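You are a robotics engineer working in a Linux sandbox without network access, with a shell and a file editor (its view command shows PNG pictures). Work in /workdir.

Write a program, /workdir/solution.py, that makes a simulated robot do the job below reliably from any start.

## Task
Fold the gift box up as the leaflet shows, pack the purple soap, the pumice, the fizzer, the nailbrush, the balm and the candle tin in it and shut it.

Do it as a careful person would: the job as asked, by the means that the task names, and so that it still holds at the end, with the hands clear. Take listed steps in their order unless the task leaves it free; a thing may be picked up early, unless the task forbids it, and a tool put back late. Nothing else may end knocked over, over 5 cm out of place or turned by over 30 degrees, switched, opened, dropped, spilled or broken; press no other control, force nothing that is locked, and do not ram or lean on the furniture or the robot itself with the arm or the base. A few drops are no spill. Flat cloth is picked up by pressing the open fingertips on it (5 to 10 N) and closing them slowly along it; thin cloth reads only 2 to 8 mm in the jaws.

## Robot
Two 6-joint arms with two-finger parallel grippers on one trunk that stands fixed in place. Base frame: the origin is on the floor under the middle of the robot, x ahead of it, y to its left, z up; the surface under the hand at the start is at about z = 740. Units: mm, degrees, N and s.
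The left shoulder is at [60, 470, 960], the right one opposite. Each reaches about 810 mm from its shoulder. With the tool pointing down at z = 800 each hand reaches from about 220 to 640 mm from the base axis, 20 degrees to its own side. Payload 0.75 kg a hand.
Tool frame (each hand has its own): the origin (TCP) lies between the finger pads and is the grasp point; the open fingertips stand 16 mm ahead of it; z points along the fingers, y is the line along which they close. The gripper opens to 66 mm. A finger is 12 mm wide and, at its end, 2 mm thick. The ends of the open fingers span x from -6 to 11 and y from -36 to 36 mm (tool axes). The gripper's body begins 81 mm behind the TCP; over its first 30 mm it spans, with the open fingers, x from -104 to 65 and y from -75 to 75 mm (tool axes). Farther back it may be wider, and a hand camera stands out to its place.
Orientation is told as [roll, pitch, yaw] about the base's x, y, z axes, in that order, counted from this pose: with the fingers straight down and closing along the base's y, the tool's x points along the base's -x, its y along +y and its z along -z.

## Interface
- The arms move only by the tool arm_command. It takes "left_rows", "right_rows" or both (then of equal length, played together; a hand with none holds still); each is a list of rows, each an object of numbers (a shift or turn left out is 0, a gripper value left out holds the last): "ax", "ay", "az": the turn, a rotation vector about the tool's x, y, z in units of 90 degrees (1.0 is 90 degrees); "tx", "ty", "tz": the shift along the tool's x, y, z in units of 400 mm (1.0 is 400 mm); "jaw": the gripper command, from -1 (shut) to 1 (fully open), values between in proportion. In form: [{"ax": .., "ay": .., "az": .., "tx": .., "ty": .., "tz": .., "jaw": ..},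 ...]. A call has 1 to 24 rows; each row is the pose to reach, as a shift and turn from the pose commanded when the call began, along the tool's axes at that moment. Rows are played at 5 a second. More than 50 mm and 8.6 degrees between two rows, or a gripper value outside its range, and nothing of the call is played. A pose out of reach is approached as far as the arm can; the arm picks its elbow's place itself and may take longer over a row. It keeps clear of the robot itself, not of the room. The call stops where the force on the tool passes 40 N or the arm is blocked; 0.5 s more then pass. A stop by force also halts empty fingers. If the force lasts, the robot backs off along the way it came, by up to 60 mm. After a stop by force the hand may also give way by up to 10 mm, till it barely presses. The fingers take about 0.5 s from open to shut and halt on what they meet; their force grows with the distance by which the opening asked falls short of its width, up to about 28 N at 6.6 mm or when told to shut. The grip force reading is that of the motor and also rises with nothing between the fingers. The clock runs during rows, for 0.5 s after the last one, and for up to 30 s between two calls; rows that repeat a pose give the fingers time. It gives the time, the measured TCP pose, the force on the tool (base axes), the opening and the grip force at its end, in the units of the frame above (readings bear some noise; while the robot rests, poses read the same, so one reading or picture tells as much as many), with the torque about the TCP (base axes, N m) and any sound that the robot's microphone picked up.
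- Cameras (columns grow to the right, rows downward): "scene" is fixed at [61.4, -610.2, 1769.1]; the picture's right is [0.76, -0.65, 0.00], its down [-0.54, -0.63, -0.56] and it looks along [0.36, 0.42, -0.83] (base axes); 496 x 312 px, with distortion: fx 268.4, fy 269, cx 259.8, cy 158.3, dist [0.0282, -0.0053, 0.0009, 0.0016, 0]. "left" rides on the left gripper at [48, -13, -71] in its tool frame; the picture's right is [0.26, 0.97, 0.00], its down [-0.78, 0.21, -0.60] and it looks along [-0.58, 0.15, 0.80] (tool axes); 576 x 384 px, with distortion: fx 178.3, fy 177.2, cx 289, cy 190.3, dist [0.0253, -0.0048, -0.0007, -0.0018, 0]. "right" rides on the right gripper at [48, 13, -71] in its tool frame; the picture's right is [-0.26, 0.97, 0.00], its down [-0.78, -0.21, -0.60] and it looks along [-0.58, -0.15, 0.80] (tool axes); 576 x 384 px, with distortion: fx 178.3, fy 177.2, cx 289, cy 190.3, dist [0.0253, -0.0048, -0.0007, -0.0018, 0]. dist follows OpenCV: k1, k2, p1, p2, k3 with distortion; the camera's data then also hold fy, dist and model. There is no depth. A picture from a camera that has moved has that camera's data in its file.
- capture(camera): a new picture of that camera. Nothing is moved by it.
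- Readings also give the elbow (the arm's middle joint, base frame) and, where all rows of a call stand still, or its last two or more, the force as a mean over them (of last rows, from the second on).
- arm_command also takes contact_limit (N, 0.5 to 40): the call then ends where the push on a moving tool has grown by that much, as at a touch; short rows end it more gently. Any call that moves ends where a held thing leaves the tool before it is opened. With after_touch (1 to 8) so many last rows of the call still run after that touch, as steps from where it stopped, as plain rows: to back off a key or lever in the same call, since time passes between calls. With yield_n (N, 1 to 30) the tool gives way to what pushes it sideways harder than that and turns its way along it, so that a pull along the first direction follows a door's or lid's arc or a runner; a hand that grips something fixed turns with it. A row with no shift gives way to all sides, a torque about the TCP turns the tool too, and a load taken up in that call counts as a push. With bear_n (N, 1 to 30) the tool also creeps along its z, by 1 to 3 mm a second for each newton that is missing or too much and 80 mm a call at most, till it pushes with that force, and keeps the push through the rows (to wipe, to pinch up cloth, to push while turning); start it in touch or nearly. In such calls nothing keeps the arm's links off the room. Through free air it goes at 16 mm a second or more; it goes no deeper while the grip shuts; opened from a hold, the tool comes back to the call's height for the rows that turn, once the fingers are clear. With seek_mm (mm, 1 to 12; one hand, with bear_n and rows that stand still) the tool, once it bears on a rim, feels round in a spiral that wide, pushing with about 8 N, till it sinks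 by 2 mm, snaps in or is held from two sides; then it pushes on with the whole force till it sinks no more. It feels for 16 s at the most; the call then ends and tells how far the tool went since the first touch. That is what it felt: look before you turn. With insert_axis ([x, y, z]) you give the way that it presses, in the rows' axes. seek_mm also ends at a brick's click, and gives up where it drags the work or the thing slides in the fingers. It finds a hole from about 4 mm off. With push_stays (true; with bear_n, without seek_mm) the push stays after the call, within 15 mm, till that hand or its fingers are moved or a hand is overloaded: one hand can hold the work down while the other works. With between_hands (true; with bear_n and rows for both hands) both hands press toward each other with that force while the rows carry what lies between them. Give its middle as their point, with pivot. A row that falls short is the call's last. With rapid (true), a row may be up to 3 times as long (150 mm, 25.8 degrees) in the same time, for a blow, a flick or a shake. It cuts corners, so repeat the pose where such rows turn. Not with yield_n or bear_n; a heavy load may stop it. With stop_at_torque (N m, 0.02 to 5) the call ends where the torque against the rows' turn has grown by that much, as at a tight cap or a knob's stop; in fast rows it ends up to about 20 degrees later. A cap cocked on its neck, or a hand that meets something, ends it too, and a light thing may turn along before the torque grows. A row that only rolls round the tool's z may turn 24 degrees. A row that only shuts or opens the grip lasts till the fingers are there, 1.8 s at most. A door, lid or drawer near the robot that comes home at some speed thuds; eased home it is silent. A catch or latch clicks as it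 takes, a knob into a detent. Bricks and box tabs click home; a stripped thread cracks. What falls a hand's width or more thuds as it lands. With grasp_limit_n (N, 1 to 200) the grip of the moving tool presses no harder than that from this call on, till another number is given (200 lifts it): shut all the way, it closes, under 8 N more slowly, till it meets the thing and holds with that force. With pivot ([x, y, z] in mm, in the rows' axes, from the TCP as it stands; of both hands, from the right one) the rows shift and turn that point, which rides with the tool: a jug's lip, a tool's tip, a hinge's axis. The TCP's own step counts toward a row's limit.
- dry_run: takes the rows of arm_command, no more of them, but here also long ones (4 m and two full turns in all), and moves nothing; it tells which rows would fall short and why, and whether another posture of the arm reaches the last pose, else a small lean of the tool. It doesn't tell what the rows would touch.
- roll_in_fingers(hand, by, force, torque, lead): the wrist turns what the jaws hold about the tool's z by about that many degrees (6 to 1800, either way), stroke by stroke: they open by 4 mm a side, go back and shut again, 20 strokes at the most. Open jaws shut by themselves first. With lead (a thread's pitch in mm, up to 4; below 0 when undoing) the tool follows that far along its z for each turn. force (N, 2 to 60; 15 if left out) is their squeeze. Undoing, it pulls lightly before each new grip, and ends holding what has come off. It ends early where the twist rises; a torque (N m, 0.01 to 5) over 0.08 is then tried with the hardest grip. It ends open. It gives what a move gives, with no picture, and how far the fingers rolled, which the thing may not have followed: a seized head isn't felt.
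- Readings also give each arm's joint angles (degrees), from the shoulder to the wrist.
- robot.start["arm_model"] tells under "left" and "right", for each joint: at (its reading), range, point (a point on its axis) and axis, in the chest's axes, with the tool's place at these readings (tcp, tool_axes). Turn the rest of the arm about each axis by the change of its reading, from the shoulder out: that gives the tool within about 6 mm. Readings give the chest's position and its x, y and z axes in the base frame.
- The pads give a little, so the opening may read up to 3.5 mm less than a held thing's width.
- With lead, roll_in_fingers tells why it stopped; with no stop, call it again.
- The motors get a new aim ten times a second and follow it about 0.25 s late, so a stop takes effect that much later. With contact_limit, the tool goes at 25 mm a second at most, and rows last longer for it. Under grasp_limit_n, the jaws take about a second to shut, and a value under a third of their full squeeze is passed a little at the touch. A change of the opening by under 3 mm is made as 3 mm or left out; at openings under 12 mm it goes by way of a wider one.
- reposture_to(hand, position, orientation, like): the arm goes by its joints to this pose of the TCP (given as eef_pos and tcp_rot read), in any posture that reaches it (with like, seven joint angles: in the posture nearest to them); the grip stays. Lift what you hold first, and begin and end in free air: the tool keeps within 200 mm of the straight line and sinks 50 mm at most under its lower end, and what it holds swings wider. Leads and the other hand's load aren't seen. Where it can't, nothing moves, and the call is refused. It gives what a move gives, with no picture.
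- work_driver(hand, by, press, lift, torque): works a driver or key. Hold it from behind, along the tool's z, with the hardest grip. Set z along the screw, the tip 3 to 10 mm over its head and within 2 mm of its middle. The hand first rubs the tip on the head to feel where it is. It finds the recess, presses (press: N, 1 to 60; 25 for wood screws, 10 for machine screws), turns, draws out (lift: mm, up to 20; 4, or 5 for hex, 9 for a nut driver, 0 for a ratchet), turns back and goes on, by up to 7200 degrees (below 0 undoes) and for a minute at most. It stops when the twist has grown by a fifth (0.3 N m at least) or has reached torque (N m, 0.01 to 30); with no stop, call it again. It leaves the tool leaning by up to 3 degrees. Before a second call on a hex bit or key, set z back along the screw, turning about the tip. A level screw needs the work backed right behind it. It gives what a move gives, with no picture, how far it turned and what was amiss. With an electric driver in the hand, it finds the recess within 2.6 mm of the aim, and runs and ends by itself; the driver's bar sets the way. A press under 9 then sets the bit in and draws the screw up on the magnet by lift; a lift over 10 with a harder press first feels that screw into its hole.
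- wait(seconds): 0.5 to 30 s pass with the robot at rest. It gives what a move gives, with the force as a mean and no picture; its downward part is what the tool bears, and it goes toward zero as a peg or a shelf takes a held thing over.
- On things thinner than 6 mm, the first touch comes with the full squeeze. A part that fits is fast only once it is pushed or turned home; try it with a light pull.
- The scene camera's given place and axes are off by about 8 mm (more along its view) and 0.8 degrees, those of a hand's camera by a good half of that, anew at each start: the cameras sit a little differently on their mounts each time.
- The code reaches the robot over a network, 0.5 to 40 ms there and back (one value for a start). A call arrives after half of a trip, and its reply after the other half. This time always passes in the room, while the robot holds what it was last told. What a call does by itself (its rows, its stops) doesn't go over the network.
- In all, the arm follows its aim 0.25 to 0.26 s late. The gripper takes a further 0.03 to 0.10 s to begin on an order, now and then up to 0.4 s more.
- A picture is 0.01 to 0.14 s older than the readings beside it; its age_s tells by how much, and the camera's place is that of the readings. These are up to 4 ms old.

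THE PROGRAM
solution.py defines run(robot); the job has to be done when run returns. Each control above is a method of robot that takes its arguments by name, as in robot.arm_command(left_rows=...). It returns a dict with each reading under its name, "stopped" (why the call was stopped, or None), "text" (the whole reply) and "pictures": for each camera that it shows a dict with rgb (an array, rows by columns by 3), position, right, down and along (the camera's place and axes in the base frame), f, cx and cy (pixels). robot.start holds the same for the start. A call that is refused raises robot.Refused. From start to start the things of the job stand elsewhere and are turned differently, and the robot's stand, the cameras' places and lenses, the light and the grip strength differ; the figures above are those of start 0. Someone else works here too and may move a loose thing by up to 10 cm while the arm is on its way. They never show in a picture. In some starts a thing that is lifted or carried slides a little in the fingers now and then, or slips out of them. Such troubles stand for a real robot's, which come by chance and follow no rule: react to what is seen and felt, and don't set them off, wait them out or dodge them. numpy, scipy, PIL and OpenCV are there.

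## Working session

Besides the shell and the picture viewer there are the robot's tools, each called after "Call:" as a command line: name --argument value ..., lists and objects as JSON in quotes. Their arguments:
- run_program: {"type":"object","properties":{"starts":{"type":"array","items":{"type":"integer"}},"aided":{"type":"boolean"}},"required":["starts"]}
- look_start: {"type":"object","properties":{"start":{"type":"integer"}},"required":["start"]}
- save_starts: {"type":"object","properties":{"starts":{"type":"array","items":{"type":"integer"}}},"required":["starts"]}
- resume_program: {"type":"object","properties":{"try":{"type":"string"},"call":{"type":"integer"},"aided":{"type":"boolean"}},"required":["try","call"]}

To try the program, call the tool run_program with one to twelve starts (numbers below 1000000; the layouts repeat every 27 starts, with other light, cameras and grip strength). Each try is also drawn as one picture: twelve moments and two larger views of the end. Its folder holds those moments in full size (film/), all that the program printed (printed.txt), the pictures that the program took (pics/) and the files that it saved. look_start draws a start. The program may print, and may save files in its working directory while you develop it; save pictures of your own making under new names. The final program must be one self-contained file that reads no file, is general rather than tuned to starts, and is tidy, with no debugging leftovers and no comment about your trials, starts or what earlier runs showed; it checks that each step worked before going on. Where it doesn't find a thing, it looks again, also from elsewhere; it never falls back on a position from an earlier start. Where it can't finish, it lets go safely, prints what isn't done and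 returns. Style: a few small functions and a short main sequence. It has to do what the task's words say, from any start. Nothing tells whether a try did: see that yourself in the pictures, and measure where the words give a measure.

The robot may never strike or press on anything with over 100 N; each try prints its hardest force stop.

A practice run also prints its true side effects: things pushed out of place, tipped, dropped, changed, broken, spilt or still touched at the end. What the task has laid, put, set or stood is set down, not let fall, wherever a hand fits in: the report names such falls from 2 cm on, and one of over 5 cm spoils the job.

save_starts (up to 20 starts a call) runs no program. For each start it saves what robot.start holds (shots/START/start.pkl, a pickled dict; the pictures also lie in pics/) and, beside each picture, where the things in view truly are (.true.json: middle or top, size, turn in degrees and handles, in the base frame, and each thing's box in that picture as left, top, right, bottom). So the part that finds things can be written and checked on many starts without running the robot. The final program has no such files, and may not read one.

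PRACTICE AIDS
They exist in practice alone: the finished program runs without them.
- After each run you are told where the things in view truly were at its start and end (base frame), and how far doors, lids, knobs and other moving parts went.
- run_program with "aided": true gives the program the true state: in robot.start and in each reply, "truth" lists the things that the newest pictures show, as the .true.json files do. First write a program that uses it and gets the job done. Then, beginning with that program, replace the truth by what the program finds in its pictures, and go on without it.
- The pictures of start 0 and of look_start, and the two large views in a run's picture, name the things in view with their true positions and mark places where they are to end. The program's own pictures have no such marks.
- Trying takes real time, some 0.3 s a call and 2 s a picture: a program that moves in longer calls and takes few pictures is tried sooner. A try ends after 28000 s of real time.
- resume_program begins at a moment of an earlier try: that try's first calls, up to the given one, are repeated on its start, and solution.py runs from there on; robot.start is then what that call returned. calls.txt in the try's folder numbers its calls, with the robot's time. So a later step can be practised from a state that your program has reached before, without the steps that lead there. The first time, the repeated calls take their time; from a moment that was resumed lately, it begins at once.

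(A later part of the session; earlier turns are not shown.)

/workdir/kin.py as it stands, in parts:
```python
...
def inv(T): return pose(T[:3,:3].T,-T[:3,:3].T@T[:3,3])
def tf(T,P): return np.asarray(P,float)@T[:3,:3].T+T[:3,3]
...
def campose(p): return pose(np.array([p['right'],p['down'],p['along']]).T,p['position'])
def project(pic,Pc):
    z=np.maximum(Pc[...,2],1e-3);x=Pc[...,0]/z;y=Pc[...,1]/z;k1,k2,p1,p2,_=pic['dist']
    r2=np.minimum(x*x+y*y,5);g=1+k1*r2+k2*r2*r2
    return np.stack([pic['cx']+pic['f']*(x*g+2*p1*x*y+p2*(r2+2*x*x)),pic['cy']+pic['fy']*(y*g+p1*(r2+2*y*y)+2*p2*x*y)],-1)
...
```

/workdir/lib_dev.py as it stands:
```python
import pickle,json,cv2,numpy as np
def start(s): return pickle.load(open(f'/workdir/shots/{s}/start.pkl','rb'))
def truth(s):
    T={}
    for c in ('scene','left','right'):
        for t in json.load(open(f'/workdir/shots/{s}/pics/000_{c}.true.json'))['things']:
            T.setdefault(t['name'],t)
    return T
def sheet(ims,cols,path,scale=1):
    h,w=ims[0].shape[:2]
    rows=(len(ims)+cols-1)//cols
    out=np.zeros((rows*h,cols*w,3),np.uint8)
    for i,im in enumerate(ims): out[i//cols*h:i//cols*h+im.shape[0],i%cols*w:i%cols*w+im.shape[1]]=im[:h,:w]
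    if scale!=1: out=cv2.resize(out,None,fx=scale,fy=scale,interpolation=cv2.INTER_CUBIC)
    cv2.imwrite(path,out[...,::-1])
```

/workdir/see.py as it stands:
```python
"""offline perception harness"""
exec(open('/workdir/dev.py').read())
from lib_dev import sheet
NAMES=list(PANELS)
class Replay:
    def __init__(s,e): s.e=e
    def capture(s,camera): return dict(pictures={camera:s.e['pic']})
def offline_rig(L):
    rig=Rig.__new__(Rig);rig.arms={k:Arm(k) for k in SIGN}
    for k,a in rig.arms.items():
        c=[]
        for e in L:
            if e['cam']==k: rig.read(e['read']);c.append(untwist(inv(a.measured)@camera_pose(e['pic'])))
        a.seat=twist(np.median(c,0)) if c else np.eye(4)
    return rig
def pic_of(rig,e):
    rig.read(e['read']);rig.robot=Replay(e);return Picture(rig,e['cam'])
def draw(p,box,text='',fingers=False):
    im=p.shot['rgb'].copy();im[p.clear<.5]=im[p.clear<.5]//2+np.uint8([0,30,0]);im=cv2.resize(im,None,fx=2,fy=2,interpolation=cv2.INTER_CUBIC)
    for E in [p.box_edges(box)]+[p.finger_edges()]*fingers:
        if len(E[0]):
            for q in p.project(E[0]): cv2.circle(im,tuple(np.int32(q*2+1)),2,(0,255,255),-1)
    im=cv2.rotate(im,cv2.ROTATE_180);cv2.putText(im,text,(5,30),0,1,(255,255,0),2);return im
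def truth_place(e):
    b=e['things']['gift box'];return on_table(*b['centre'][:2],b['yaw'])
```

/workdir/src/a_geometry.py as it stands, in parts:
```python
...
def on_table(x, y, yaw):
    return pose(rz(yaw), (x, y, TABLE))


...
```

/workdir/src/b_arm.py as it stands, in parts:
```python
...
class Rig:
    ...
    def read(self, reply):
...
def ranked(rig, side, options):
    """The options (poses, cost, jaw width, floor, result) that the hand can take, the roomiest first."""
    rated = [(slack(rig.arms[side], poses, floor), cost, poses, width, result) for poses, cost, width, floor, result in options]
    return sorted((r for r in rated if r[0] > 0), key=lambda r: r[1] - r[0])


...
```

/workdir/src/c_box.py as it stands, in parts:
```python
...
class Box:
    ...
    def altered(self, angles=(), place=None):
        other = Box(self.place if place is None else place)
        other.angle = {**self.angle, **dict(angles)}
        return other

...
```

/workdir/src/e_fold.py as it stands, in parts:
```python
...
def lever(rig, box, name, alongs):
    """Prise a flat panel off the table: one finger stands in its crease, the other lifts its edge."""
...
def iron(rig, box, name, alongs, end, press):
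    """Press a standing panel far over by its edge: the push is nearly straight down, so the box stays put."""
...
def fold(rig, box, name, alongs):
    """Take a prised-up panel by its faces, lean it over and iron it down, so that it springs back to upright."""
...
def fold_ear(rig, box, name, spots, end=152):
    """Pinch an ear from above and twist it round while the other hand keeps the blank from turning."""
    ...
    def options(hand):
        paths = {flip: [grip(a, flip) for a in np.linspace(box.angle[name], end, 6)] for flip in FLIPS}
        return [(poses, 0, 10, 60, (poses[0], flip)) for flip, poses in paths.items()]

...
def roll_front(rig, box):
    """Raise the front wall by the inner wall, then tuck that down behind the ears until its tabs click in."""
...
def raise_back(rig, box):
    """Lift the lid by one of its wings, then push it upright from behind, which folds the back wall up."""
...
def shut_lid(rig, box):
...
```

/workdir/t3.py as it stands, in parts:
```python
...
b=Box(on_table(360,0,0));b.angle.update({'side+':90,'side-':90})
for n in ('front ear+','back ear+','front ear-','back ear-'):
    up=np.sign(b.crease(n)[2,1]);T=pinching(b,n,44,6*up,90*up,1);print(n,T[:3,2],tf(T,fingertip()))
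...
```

View /workdir/v/a.png

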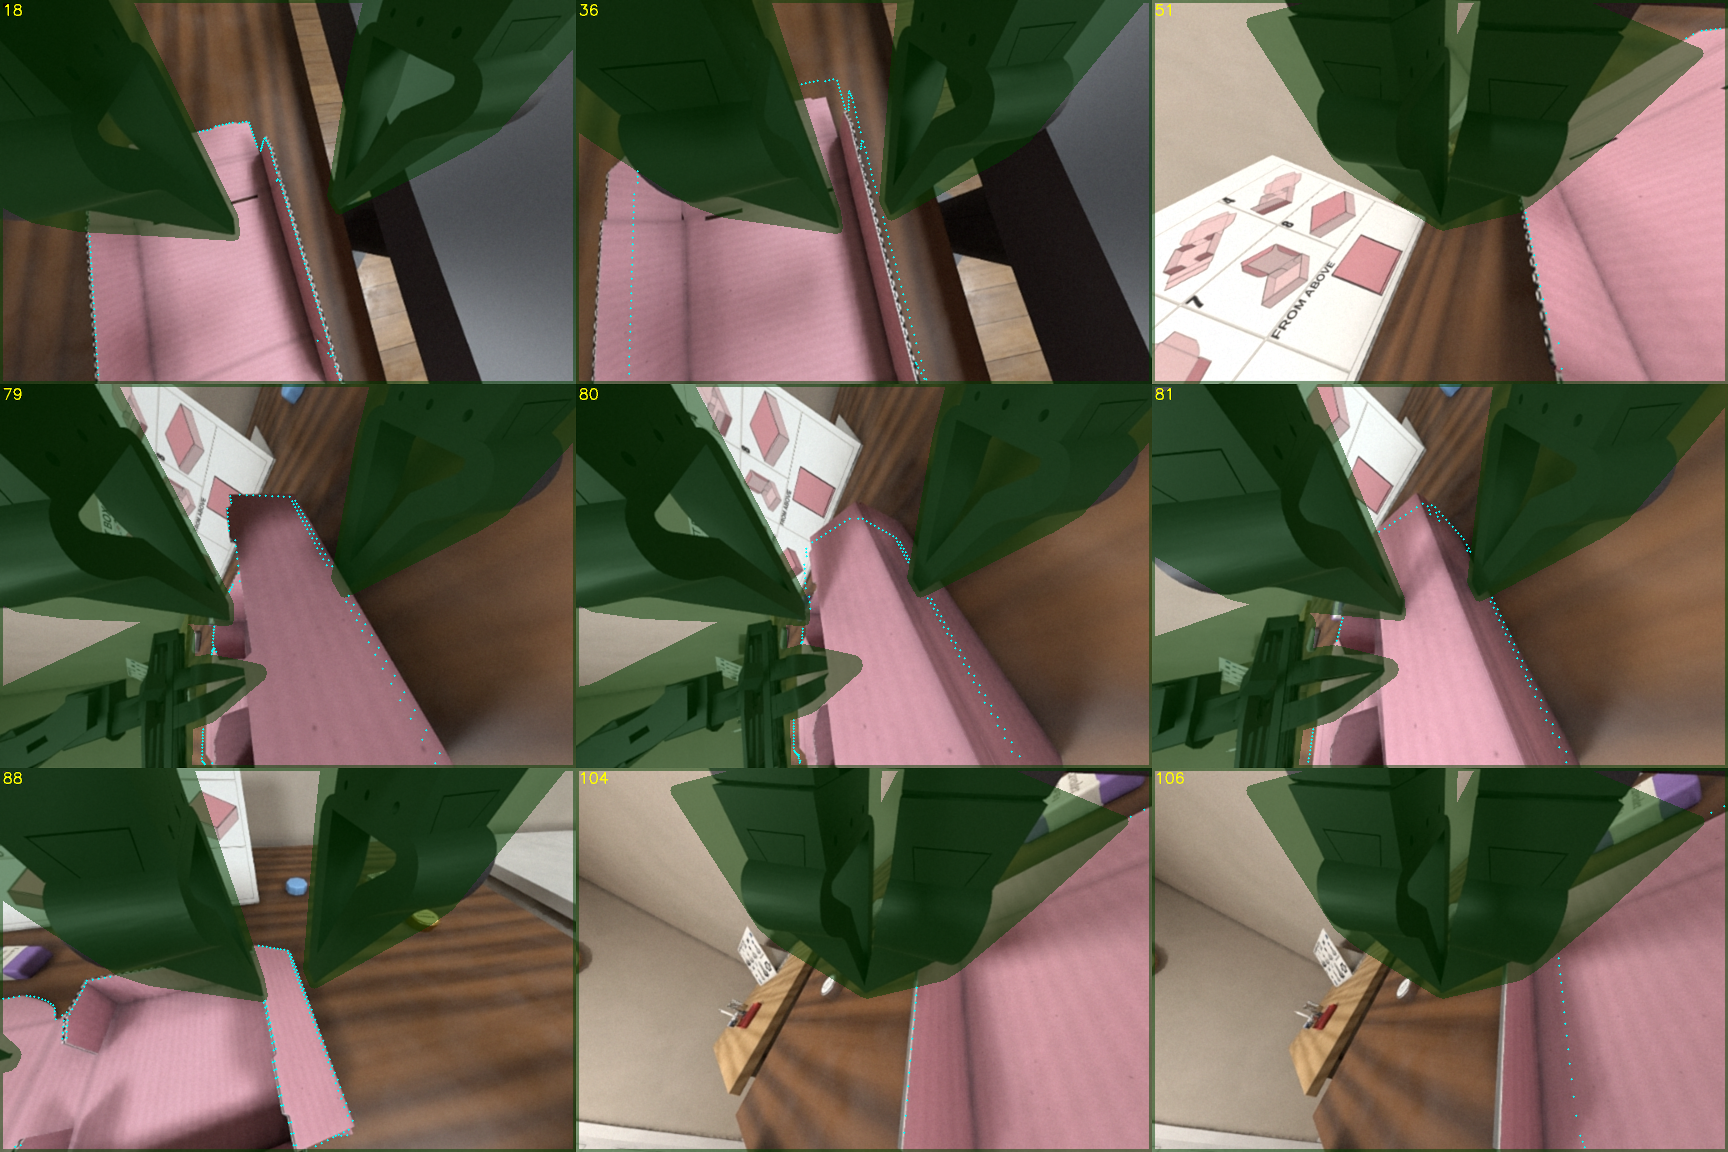

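```bash
cd /workdir; cat > t8.py <<'E'
from lib_dev import *
from kin import *
o=[]
for s in range(27):
    p=start(s)['pictures']['scene'];C=campose(p);f=cv2.GaussianBlur(p['rgb'].astype(np.float32),(0,0),.6)
    X,Y=np.meshgrid(np.arange(480,900,3.),np.arange(-420,420,3.),indexing='ij');px=project(p,tf(inv(C),np.stack([X,Y,X*0+740],-1))).astype(np.float32)
    t=cv2.remap(f,px[...,0],px[...,1],1);m=((t[...,1]>125)&(t[...,0]+t[...,2]-2*t[...,1]<25)).astype(np.uint8)
    n,l,st,_=cv2.connectedComponentsWithStats(m);k=1+st[1:,4].argmax();P=np.c_[X[l==k],Y[l==k]];near=P[P[:,0]<P[:,0].min()+25]
    o.append('%d:x%.0f y%.0f..%.0f'%(s,P[:,0].min(),near[:,1].min(),near[:,1].max()))
print('; '.join(o))
E
python3 t8.py; cat > t9.py <<'E'
exec(open('/workdir/dev.py').read())
from lib_dev import start
class R: pass
r=R();r.start=start(0);rig=Rig(r)
class Got(Exception): pass
def choose(rig,options):
    b=[(x[0]-x[1],x[0],side) for side in SIGN for x in ranked(rig,side,options(side))[:1]];raise Got('%2.0f%s'%(max(b)[1],max(b)[2][0]) if b else ' - ')
_cp=choose_pair
def choose_pair(rig,w,h):
    global note
    m=[]
    def note(t): m.append(t)
    try: _cp(rig,w,h)
    except Trouble: raise Got(' - ')
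    t=m[0].split();raise Got('%2.0f%s'%(min(float(t[2]),float(t[4]),float(t[5])),t[0][0]))
S={'side+':86,'side-':86};EA={**S,'inner':20,**{k:90 for k in PANELS if 'ear' in k}};FR={**EA,'front':90,'rim':90,'inner':90};W={**FR,'wing+':90,'wing-':90,'flap':78}
al=(-40,0,40)
ops={'lever+':({},lambda b:lever(rig,b,'side+',al)),'lever-':({},lambda b:lever(rig,b,'side-',al)),'fold+':({'side+':20},lambda b:fold(rig,b,'side+',al)),'fold-':({'side-':20},lambda b:fold(rig,b,'side-',al)),
'iron+':({'side+':76},lambda b:iron(rig,b,'side+',al,158,11)),'iron-':({'side-':76},lambda b:iron(rig,b,'side-',al,158,11)),'inner':(S,lambda b:lever(rig,b,'inner',(0,))),
'be+':(S,lambda b:fold_ear(rig,b,'back ear+',[(0,-117)])),'be-':(S,lambda b:fold_ear(rig,b,'back ear-',[(0,-117)])),'fe+':(S,lambda b:fold_ear(rig,b,'front ear+',[(0,120)])),'fe-':(S,lambda b:fold_ear(rig,b,'front ear-',[(0,120)])),
'roll':(EA,lambda b:roll_front(rig,b)),'lflap':(FR,lambda b:lever(rig,b,'flap',(0,))),'fflap':({**FR,'flap':20},lambda b:fold(rig,b,'flap',(0,))),
'lw+':(FR,lambda b:lever(rig,b,'wing+',(0,))),'lw-':(FR,lambda b:lever(rig,b,'wing-',(0,))),'fw+':({**FR,'wing+':20},lambda b:fold(rig,b,'wing+',(0,))),'fw-':({**FR,'wing-':20},lambda b:fold(rig,b,'wing-',(0,))),
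'iw+':({**FR,'wing+':78},lambda b:iron(rig,b,'wing+',(0,),158,5)),'iw-':({**FR,'wing-':78},lambda b:iron(rig,b,'wing-',(0,),158,5)),'back':(W,lambda b:raise_back(rig,b)),'shut':({**W,'back':40},lambda b:shut_lid(rig,b))}
print('            ',' '.join('%-5s'%k[:5] for k in ops))
for pl in eval(sys.argv[1]):
    o=[]
    for k,(a,f) in ops.items():
        try: f(Box(on_table(*pl)).altered(a))
        except Got as g: o.append(str(g))
    print('%-13s'%str(pl).replace(' ',''),'   '.join(o),flush=True)
E
time python3 t9.py "[(x,y,0) for x in (360,385,410,435) for y in (-90,-60,-30,0,30)]+[(400,y,w) for y in (-60,-20) for w in (-12,12)]"
```

```text
0:x624 y-75..369; 1:x630 y-369..-69; 2:x627 y72..225; 3:x639 y-111..12; 4:x750 y-258..189; 5:x588 y-303..-192; 6:x642 y-261..201; 7:x669 y-57..102; 8:x705 y-348..-165; 9:x624 y-207..216; 10:x654 y21..291; 11:x618 y60..237; 12:x603 y-387..-255; 13:x630 y78..270; 14:x606 y171..288; 15:x687 y-210..225; 16:x645 y12..180; 17:x669 y21..219; 18:x630 y-6..255; 19:x645 y21..222; 20:x585 y-258..-60; 21:x633 y-171..24; 22:x741 y-222..222; 23:x627 y-216..-105; 24:x624 y-276..-126; 25:x618 y-216..-78; 26:x636 y-252..162
             lever lever fold+ fold- iron+ iron- inner be+   be-   fe+   fe-   roll  lflap fflap lw+   lw-   fw+   fw-   iw+   iw-   back  shut 
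(360,-90,0)   29r    -    30r    -    30r   30r   30r    -    20l   25r   20r   11r   30l   30l   30l    1l   30l    7l   30l   30l   23l   15l
(360,-60,0)   30r    -    30r    -    30r   28r   30r    -    20l   25r   20r   11r   30l   30l   30l    1l   30l    7l   30l   30l   20l   16l
(360,-30,0)   30r    -    30r    -    30r   29r   30r   15l   19l   25r   20r   11r   30l   30l   30l    1l   30l    7l   30l   30l   20l   16l
(360,0,0)     25r    -    30r    -    30r   21r   30r   25l   19l   25r   21r   11r   30l   30l   30l    1l   30l    7l   30l   30l   23l   16l
(360,30,0)    30l    -    30l    -    30l   29l   27r   25l   19l   15r   21r   11r   30l   30l   30l    1l   30l    7l   30l   30l   23l   16l
(385,-90,0)   30r   17r   30r   19r   30r   28r   30r    -    20l   25r   20r   11r   30l   27l   30l   25l   30l   30l   30l   30l   23l    4l
(385,-60,0)   30r   17r   30r   19r   30r   29r   30r    -    20l   25r   20r   11r   30l   30l   30l   25l   30l   30l   30l   30l   23l   16l
(385,-30,0)   25r   17r   30r   18r   30r   22r   30r    -    20l   25r   21r   11r   30l   30l   30l   25l   30l   30l   30l   30l   20l   16l
(385,0,0)     16r   17r   13r   19r   30r   23r   30r   20l   19l   20r   21r   11r   30l   30l   27l   25l   30l   30l   30l   30l   23l   16l
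(385,30,0)    25l   17l   30l   18l   30l   22l   27r   25l   19l    -    21r   11r   30l   30l   30l   25l   30l   30l   30l   30l   23l   16l
(410,-90,0)   27r   30r   30r   28r   30r   28r   30r    -    20l   25r   20r   11r   30l   30l   30l   30l   30l   30l   30l   24l   23l    2l
(410,-60,0)   24r   26r   29r   21r   30r   21r   30r    -    21l   25r   21r   11r   30l   30l   30l   30l   30l   29l   30l   30l   23l   14l
(410,-30,0)   16r   30r   13r   24r   30r   22r   30r    -    20l   23r   21r   11r   30l   30l   30l   30l   30l   30l   30l   30l   20l   16l
(410,0,0)     11r   20r   16r   13r   30r   13r   22r    2l   19l    2r   21r   11r   30l   30l   30l   30l   30l   30l   30l   30l   20l   16l
(410,30,0)    16l   30l   13l   24l   30l   22l   22r   23l   19l    -    22r   11r   30l   30l   30l   30l   30l   30l   30l   30l   20l   16l
(435,-90,0)   19r   26r   26r   26r   30r   24r   30r    -     9l   24r   21r   11r   30l   26l   24l   30l   27l   28l   30l   25l   22l    - 
(435,-60,0)    1r   30r   10r   21r   30r   22r   30r    -    20l   23r   21r   11r   30l   30l   30l   30l   30l   29l   30l   26l   23l   14l
(435,-30,0)    7r   23r    6r   11r   30r   11r   29r    -    20l    4r   21r   11r   30l   30l   30l   30l   30l   30l   30l   30l   20l   16l
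(435,0,0)      -    25r    -     -    30r    -    27r    -    20l    -    22r   11r   30l   30l   30l   30l   30l   30l   30l   30l   20l   16l
(435,30,0)     7l   23l    6l   11l   30l   11l   14r    4l   19l    -    22r    8r   30l   30l   29l   30l   30l   30l   30l   30l   20l   16l
(400,-60,-12) 28r   25r   30r   21r   30r   29r   30r    -    18l   25r   22r   11r   30l   30l   22l   26l   19l   18l   21l   20l   20l   15l
(400,-60,12)  17l   30r   21l   19r   30r   21r   30r    -    18l   25r   21r   11r   30l   30l   30l    -    30l    4l   30l   30l    8l   16l
(400,-20,-12) 30r   23r   30r   23r   30r   27r   30r    -    19l   25r   21r   11r   30l   30l   23l   30l   30l   26l   26l   25l   23l   16l
(400,-20,12)  20l   27r   30l   14l   30r   24l   30r   16l   19l    5r   21r   11r   30l   30l   30l    -    30l    4l   30l   30l   21l   16l
real	0m21.150s
user	0m21.226s
sys	0m0.087s
```

```bash
cd /workdir; ls; wc -l src/*.py dev.py fake.py see.py; cat src/a_geometry.py src/b_arm.py
```

```text
__pycache__
cal1.py
cal2.py
dev.py
dev0.py
ex.py
fake.py
feas.py
flatfit.py
geo.py
id1.py
id2.py
kin.py
lay.py
lib_dev.py
mot.py
old
pics
post.py
post2.py
post3.py
runs
see.py
shape1.py
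shape2.py
shots
solution.py
src
start0
stiff.py
stiff2.py
t1.py
t2.py
t3.py
t4.py
t5.py
t6.py
t7.py
t8.py
t9.py
tr.py
v
vw.py
   78 src/a_geometry.py
  348 src/b_arm.py
   69 src/c_box.py
  268 src/d_sight.py
  364 src/e_fold.py
   77 dev.py
   56 fake.py
   25 see.py
 1285 total
import itertools
import re

import cv2
import numpy as np
from scipy.spatial import ConvexHull, cKDTree
from scipy.spatial.transform import Rotation

# ---------------------------------------------------------------- geometry

TABLE = 740.0
DOWN = np.diag([-1.0, 1.0, -1.0])
ZERO = np.zeros(3)


def rx(a):
    c, s = np.cos(np.radians(a)), np.sin(np.radians(a))
    return np.array([[1, 0, 0], [0, c, -s], [0, s, c]])


def ry(a):
    c, s = np.cos(np.radians(a)), np.sin(np.radians(a))
    return np.array([[c, 0, s], [0, 1, 0], [-s, 0, c]])


def rz(a):
    c, s = np.cos(np.radians(a)), np.sin(np.radians(a))
    return np.array([[c, -s, 0], [s, c, 0], [0, 0, 1]])


def pose(R=np.eye(3), p=ZERO):
    T = np.eye(4)
    T[:3, :3], T[:3, 3] = R, p
    return T


def on_table(x, y, yaw):
    return pose(rz(yaw), (x, y, TABLE))


def inv(T):
    return pose(T[:3, :3].T, -T[:3, :3].T @ T[:3, 3])


def tf(T, points):
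    return np.asarray(points, float) @ T[:3, :3].T + T[:3, 3]


def twist(x):
    return pose(Rotation.from_rotvec(x[3:6], degrees=True).as_matrix(), x[:3])


def untwist(T):
    return np.r_[T[:3, 3], Rotation.from_matrix(T[:3, :3]).as_rotvec(degrees=True)]


def between(A, B, f):
    return pose((A @ twist(untwist(inv(A) @ B) * f))[:3, :3], A[:3, 3] + (B[:3, 3] - A[:3, 3]) * f)


def raised(T, height):
    return pose(p=(0, 0, height)) @ T


def heading(v):
    return np.degrees(np.arctan2(v[1], v[0]))


def wrapped(angle, period=360):
    return (angle + period / 2) % period - period / 2


def unit(v):
    return v / (np.linalg.norm(v, axis=-1, keepdims=True) + 1e-9)


def down(force):
    return np.array([0, 0, -float(force)])

# ---------------------------------------------------------------- the arms

SIGN = {"left": -1, "right": 1}
OTHER = {"left": "right", "right": "left"}
UPPER_ARM, FOREARM, HAND = np.array([59.55, 0, 300]), 300.0, 199.75
LOW, HIGH = np.array([-173, -102, 22, -173, -103, -173]), np.array([173, 69, 176, 173, 124, 173])
STIFFNESS = np.array([1.1, 4.2, 4.3, 1.0, 3.5, 0.6])        # N m a degree
SAG = np.array([0, 0.14, 0.11, 0.3, 0.3, 0])                # degrees a N m of weight
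PLAY = np.array([0.1, 0.05, 0.2, 0.18, 0.22, 0.12])         # degrees lost to friction
PLAY_LOADED = np.array([0, 0.09, 0.06, 0, 0, 0])            # more of it for each N m
FLEX = np.array([0, 0, 0.3, -0.3, -0.2, 0])                 # degrees a N m that the motors do not see
PARKED = np.array([12, -14, 108])                           # shoulder and elbow, out of the way
OPEN = 66.0


def shoulder(side):
    return np.array([60, -470.0 * SIGN[side], 960])


def chain(side, q):
    """The tool's pose, and a point on each joint's axis with that axis."""
    s, root = SIGN[side], shoulder(side)
    R1 = rz(s * q[0])
    elbow = root + R1 @ ry(q[1]) @ UPPER_ARM
    R3 = R1 @ ry(q[1] + q[2])
    wrist = elbow + R3[:, 2] * FOREARM
    R4 = R3 @ rz(s * q[3])
    R6 = R4 @ ry(q[4]) @ rz(s * q[5])
    axes = [[0, 0, s], R1[:, 1], R1[:, 1], s * R3[:, 2], R4[:, 1], s * R6[:, 2]]
    return pose(R6, wrist + R6[:, 2] * HAND), np.array([root, root, elbow, wrist, wrist, wrist]), np.array(axes)


def fk(side, q):
    return chain(side, q)[0]


def ik(side, T):
    """Joint angles with the elbow up; an arm that is too short comes out stretched."""
    s, w = SIGN[side], T[:3, 3] - T[:3, 2] * HAND - shoulder(side)
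    upper, kink = np.linalg.norm(UPPER_ARM), heading(UPPER_ARM[[2, 0]])
    d = min(np.linalg.norm(w), upper + FOREARM - 1e-6)
    rise = np.degrees(np.arccos((upper ** 2 + d ** 2 - FOREARM ** 2) / (2 * upper * d)))
    q1 = heading([w[2], np.hypot(w[0], w[1])]) - rise - kink
    q2 = 180 + kink - np.degrees(np.arccos((upper ** 2 + FOREARM ** 2 - d ** 2) / (2 * upper * FOREARM)))
    M = (rz(heading(w)) @ ry(q1 + q2)).T @ T[:3, :3]
    q4 = np.degrees(np.arccos(np.clip(M[2, 2], -1, 1)))
    return np.array([s * heading(w), q1, q2, s * heading(M[:2, 2]), q4, s * heading([-M[2, 0], M[2, 1]])])


def gravity(side, q):
    """The torque of the arm's own weight in each joint."""
    T, points, axes = chain(side, q)
    masses = [(2, 0.8, (points[1] + 2 * points[2]) / 3), (3, 0.75, (points[2] + points[3]) / 2),
              (6, 1.0, points[3] + 95 * T[:3, 2] - 15 * T[:3, 0])]
    torque = np.zeros(6)
    for n, mass, centre in masses:
        d = centre - points[:n]
        torque[:n] += mass * 9.81e-3 * (axes[:n, 1] * d[:, 0] - axes[:n, 0] * d[:, 1])
    return torque


def fingertip(finger=0, width=0.0):
    """The end of the +y or -y finger, or the point between the two, in the tool's frame."""
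    return np.array([3.4, finger * (width / 2 + 0.5), 16])


def tool_at(point, R, tip=fingertip()):
    return pose(R, np.asarray(point, float) - R @ tip)


def solid(*corners):
    grids = [np.linspace(a, b, int((b - a) / 14) + 2) for a, b in zip(corners[::2], corners[1::2])]
    return np.array(list(itertools.product(*grids)))


GRIPPER_BODY = np.concatenate([solid(-22, 22, -75, 75, -94, -74), solid(-33, 33, -75, 75, -99, -94),
                               solid(-113, -38, -23, 23, -128, -100), solid(22, 64, -25, 25, -92, -66),
                               solid(-32, 32, -30, 30, -225, -130)[::2]])
FINGER = np.concatenate([solid(-2, 8, 0, 2, 14, 16), solid(-14, 18, 3, 13, -12, -11), solid(-26, 27, 6, 25, -60, -38)])


def hand_points(width):
    finger = FINGER + [0, width / 2, 0]
    return np.concatenate([GRIPPER_BODY, finger, finger * [1, -1, 1]])


class Trouble(Exception):
    """A step could not be carried through."""


class Arm:
    """One soft arm: what it reads, what it was told, and how that differs from where it is."""

    def __init__(self, side):
        self.side = side
        self.offset, self.flex, self.mount = np.zeros(6), FLEX, np.eye(4)
        self.way = np.zeros(6)
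        self.jaw = OPEN

    def resting(self):
        """The command that holds the arm where it is: about what the robot puts in force at a stop."""
        return fk(self.side, self.q - SAG * gravity(self.side, self.q))

    def rebase(self):
        self.told, self.adrift = self.resting(), True
        self.aim, self.bias, self.way = self.q, np.zeros(6), np.zeros(6)

    def true_pose(self, q):
        return fk(self.side, q + self.offset + self.flex * gravity(self.side, q))

    def now(self):
        return self.true_pose(self.q)

    def goal(self):
        return self.true_pose(self.aim)

    def joints_for(self, T):
        q = ik(self.side, T)
        return q - self.offset - self.flex * gravity(self.side, q)

    def reaches(self, T):
        q = self.joints_for(T)
        return (q > LOW).all() and (q < HIGH).all()

    def solve(self, T):
        if not self.reaches(T):
            raise Trouble("out of the %s arm's reach" % self.side)
        return self.joints_for(T)

    def compliance(self, q, tip):
        """How far each joint gives for a force that the tip exerts."""
        T, points, axes = chain(self.side, q)
        return np.cross(axes, (tf(T, tip) - points) / 1e3) / STIFFNESS[:, None]

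    def line(self, stations, step=12, tip=fingertip()):
        """Rows (joint angles and their lead) along straight lines through poses or (pose, force) pairs."""
        A, lead, rows = self.goal(), self.bias, []
        for station in stations:
            B, force = station if isinstance(station, tuple) else (station, ZERO)
            new_lead = self.compliance(self.solve(B), tip) @ force
            d = untwist(inv(A) @ B)
            n = int(max(np.linalg.norm(d[:3]) / step, np.linalg.norm(d[3:]) / 4, abs(new_lead - lead).max() / 1.2)) + 1
            rows += [np.r_[self.solve(between(A, B, k / n)), lead + (new_lead - lead) * k / n] for k in range(1, n + 1)]
            A, lead = B, new_lead
        return rows

    def swing(self, postures):
        """Rows that lead by the joints through these postures."""
        rows = []
        for a, b in zip([self.aim] + postures, postures):
            qs = np.linspace(a, b, 40)
            poses = [fk(self.side, q) for q in qs]
            steps = np.array([untwist(inv(A) @ B) for A, B in zip(poses, poses[1:])])
            pace = np.maximum(np.linalg.norm(steps[:, :3], axis=1) / 42, np.linalg.norm(steps[:, 3:], axis=1) / 7.4)
            time = np.r_[0, np.cumsum(pace + 1e-9)]
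            for t in np.linspace(0, time[-1], int(time[-1] + 0.99) + 1)[1:]:
                rows.append(np.r_[a + (b - a) * np.interp(t, time, np.linspace(0, 1, 40)), np.zeros(6)])
        return rows

    def command(self):
        weight = gravity(self.side, self.aim)
        return fk(self.side, self.aim + self.bias - SAG * weight + self.way * (PLAY + PLAY_LOADED * abs(weight)))

    def commands(self, rows):
        """The poses to order so that the arm, sagging and sticking as it does, follows the rows."""
        poses, pace = [], 0
        for row in rows:
            change = np.where(abs(row[:6] - self.aim) > 0.01, row[:6] - self.aim, row[6:] - self.bias)
            way = np.where(abs(change) > 0.01, np.sign(change), self.way)
            turning = (way != self.way)[1:3]
            poses += poses[-1:] * 2 * int((turning & (pace > 0.3)).any())
            self.way, pace = way, abs(change[1:3])
            if turning.any():
                poses.append(self.command())
            self.aim, self.bias = row[:6], row[6:]
            poses.append(self.command())
        return poses or [self.told]


def camera_pose(shot):
    return pose(np.array([shot["right"], shot["down"], shot["along"]]).T, shot["position"])


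class Rig:
    """The two arms."""

    def __init__(self, robot):
        self.robot = robot
        self.arms = {side: Arm(side) for side in SIGN}
        self.read(robot.start)
        for side, arm in self.arms.items():
            arm.rebase()
            arm.seat = inv(arm.measured) @ camera_pose(robot.start["pictures"][side])

    def read(self, reply):
        for side, arm in self.arms.items():
            R = Rotation.from_euler("xyz", reply[side + "_tcp_rot"], degrees=True).as_matrix() @ DOWN
            arm.measured = pose(R, reply[side + "_eef_pos"])
            q = np.delete(reply[side + "_joint angles"], 2)
            arm.q = q + np.clip(ik(side, arm.measured) - q, -0.2, 0.2)
            arm.width = reply[side + "_width"]
        self.reply = reply

    def anchor(self):
        """Rows count from the commanded pose, which no reading tells: so name it outright, in free air."""
        for side, arm in self.arms.items():
            if arm.adrift:
                arm.told, arm.adrift = arm.command(), False
                turn = Rotation.from_matrix(arm.told[:3, :3] @ DOWN).as_euler("xyz", degrees=True)
                self.read(self.robot.reposture_to(hand=side, position=arm.told[:3, 3].tolist(), orientation=turn.tolist(),
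                                                  like=np.insert(arm.aim, 2, 0).tolist()))

    def move(self, jaw=None, limit=None, **paths):
        """Play the rows of one arm or of both together; a list of jaw widths is spread over the rows."""
        orders = {side: self.arms[side].commands(rows) for side, rows in paths.items()}
        first, count = 0, max(map(len, orders.values()))
        while first < count:
            call = {"grasp_limit_n": limit} if limit else {}
            for side, poses in orders.items():
                arm, rows = self.arms[side], []
                widths = np.atleast_1d((jaw or {}).get(side, arm.jaw))
                for k in range(first, min(first + 24, count)):
                    T = poses[min(k, len(poses) - 1)]
                    step = untwist(inv(arm.told) @ T) / np.repeat([400, 90], 3)
                    arm.jaw = float(np.interp(k + 1, np.linspace(0, count, len(widths)), widths))
                    rows.append(dict(zip(("tx", "ty", "tz", "ax", "ay", "az"), step.tolist()), jaw=arm.jaw / 33 - 1))
                arm.told, call[side + "_rows"] = T, rows
            self.read(self.robot.arm_command(**call))
            stop = self.reply["stopped"] or ("a move fell short" if "short" in self.reply["text"] else "")
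            slip = re.search(r"row (\d+).*held thing left", stop)
            if stop and not slip:
                for arm in self.arms.values():
                    arm.rebase()
                raise Trouble(stop)
            first += int(slip[1]) if slip else 24
            for side in paths if slip else ():
                note("slip", stop)
                self.arms[side].told, self.arms[side].adrift = self.arms[side].resting(), True

    def follow(self, side, stations, step=12, tip=fingertip(), jaw=None, limit=None):
        self.move(jaw=None if jaw is None else {side: jaw}, limit=limit,
                  **{side: self.arms[side].line(stations, step, tip)})

    def land(self, side, T, tip, press, jaw=None):
        """Come down on the card and press; gives how much higher than thought it lies."""
        self.follow(side, [raised(T, 10), T, (T, down(10))], 12, tip, jaw, limit=200)
        level = np.clip(tf(self.arms[side].now(), tip)[2] - tf(T, tip)[2], -6, 6)
        self.follow(side, [(raised(T, level), down(press)) if press else raised(T, level + 1)], 12, tip)
        return level

    def wait(self, seconds):
        self.read(self.robot.wait(seconds=seconds))

    def rise(self, height=110, jaw=None):
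        """Lift the hands that are low straight up, side by side, till the fingertips are that high over the table."""
        lifts = {side: TABLE + height - tf(arm.goal(), fingertip())[2] for side, arm in self.arms.items()}
        paths = {}
        for side, arm in self.arms.items():
            T = arm.goal()
            fit = [h for h in np.linspace(0, max(lifts.values()), 6) if arm.reaches(raised(T, h))]
            if lifts[side] > 5 and fit:
                paths[side] = arm.line([raised(T, min(10, max(fit))), raised(T, max(fit))], 35)
        if paths:
            self.move(jaw=jaw, **paths)

    def travel(self, jaw=None, **goals):
        """Bring hands to poses in free air by way of their own sides; a hand with no goal is parked."""
        self.rise()
        self.anchor()
        postures = {side: self.arms[side].solve(T) for side, T in goals.items()}
        out, back = {}, {}
        for side, arm in self.arms.items():
            wrist = postures.get(side, arm.aim)[3:]
            out[side] = arm.swing([np.r_[PARKED, arm.aim[3:]], np.r_[PARKED, wrist]])
        if any(out.values()):
            self.move(jaw=jaw, **out)
            jaw = None
        if postures:
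            self.move(jaw=jaw, **{side: self.arms[side].swing([q]) for side, q in postures.items()})


# ---------------------------------------------------------------- choosing postures


def natural_turns(side, point, tilts=(0, 12, 24, 36)):
    """Ways to point the fingers at a spot from above, each with what it costs."""
    az = heading(np.asarray(point) - shoulder(side))
    return [(rz(az + swing) @ ry(-tilt) @ DOWN @ rz(roll), 0.2 * tilt) for tilt in tilts
            for swing in ((-30, 0, 30, 60 * SIGN[side]) if tilt else (0,)) for roll in range(-165, 180, 30)]


def straddling(az, lean=0, tilt=0, flip=1):
    """Fingers down and closing along that heading; the hand leans that way, and the `flip` finger is behind."""
    return rz(az + 90) @ rx(lean) @ ry(-tilt) @ DOWN @ rz(0 if flip > 0 else 180)


def slack(arm, poses, floor):
    """About how many mm are left, on a way through poses, to the joints' ends, the robot's body and the table."""
    room, last = 30, None
    for T in poses:
        room = min(room, 603 - np.linalg.norm(T[:3, 3] - T[:3, 2] * HAND - shoulder(arm.side)))
        if room < 0:
            break
        q, body = ik(arm.side, T) - arm.offset, tf(T, GRIPPER_BODY)
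        room = min(room, 3 * (HIGH - q).min(), 3 * (q - LOW)[[3, 5]].min(), 2 * (q[4] - 10),
                   np.maximum(body[:, 0] - 178, body[:, 2] - 835).min(), body[:, 2].min() - TABLE - floor,
                   30 if last is None else 170 - abs(q - last).max())
        last = q
    return room


def ranked(rig, side, options):
    """The options (poses, cost, jaw width, floor, result) that the hand can take, the roomiest first."""
    rated = [(slack(rig.arms[side], poses, floor), cost, poses, width, result) for poses, cost, width, floor, result in options]
    return sorted((r for r in rated if r[0] > 0), key=lambda r: r[1] - r[0])


def choose(rig, options):
    """The hand and the result of the roomiest option; `options` lists them for a hand."""
    best = [(r[0] - r[1], side, r[4]) for side in SIGN for r in ranked(rig, side, options(side))[:1]]
    if not best:
        raise Trouble("no hand gets there")
    note("score", [(round(b[0]), b[1]) for b in best])
    return max(best, key=lambda b: b[0])[1:]


def choose_pair(rig, work, hold):
    """The working hand and the results of one option for each hand that keep well apart."""
    best = (-np.inf, -1)
    for side in SIGN:
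        lists = [[(room, cost, np.concatenate([tf(T, hand_points(width)) for T in poses]), result)
                  for room, cost, poses, width, result in ranked(rig, hand, options(hand))]
                 for hand, options in ((side, work), (OTHER[side], hold))]
        for start in lists[0][:12:3] if lists[1] else []:
            picks = [start, None]
            for k in (1, 0, 1):
                room, cost, points, _ = picks[1 - k]
                tree = cKDTree(points)
                gaps = [tree.query(r[2], distance_upper_bound=52)[0].min() - 22 for r in lists[k]]
                scores = [min(gap, room, r[0]) + 0.3 * (min(gap, 30) + room + r[0]) - cost - r[1] - 99 * (gap < 0)
                          for gap, r in zip(gaps, lists[k])]
                picks[k] = lists[k][int(np.argmax(scores))]
            best = max(best, (max(scores), gaps[int(np.argmax(scores))], side, picks), key=lambda b: b[0])
    if best[1] < 0:
        raise Trouble("the two hands find no room")
    note("%s gap %.0f room %.0f %.0f" % (best[2], best[1], best[3][0][0], best[3][1][0]))
    return best[2], best[3][0][3], best[3][1][3]
```

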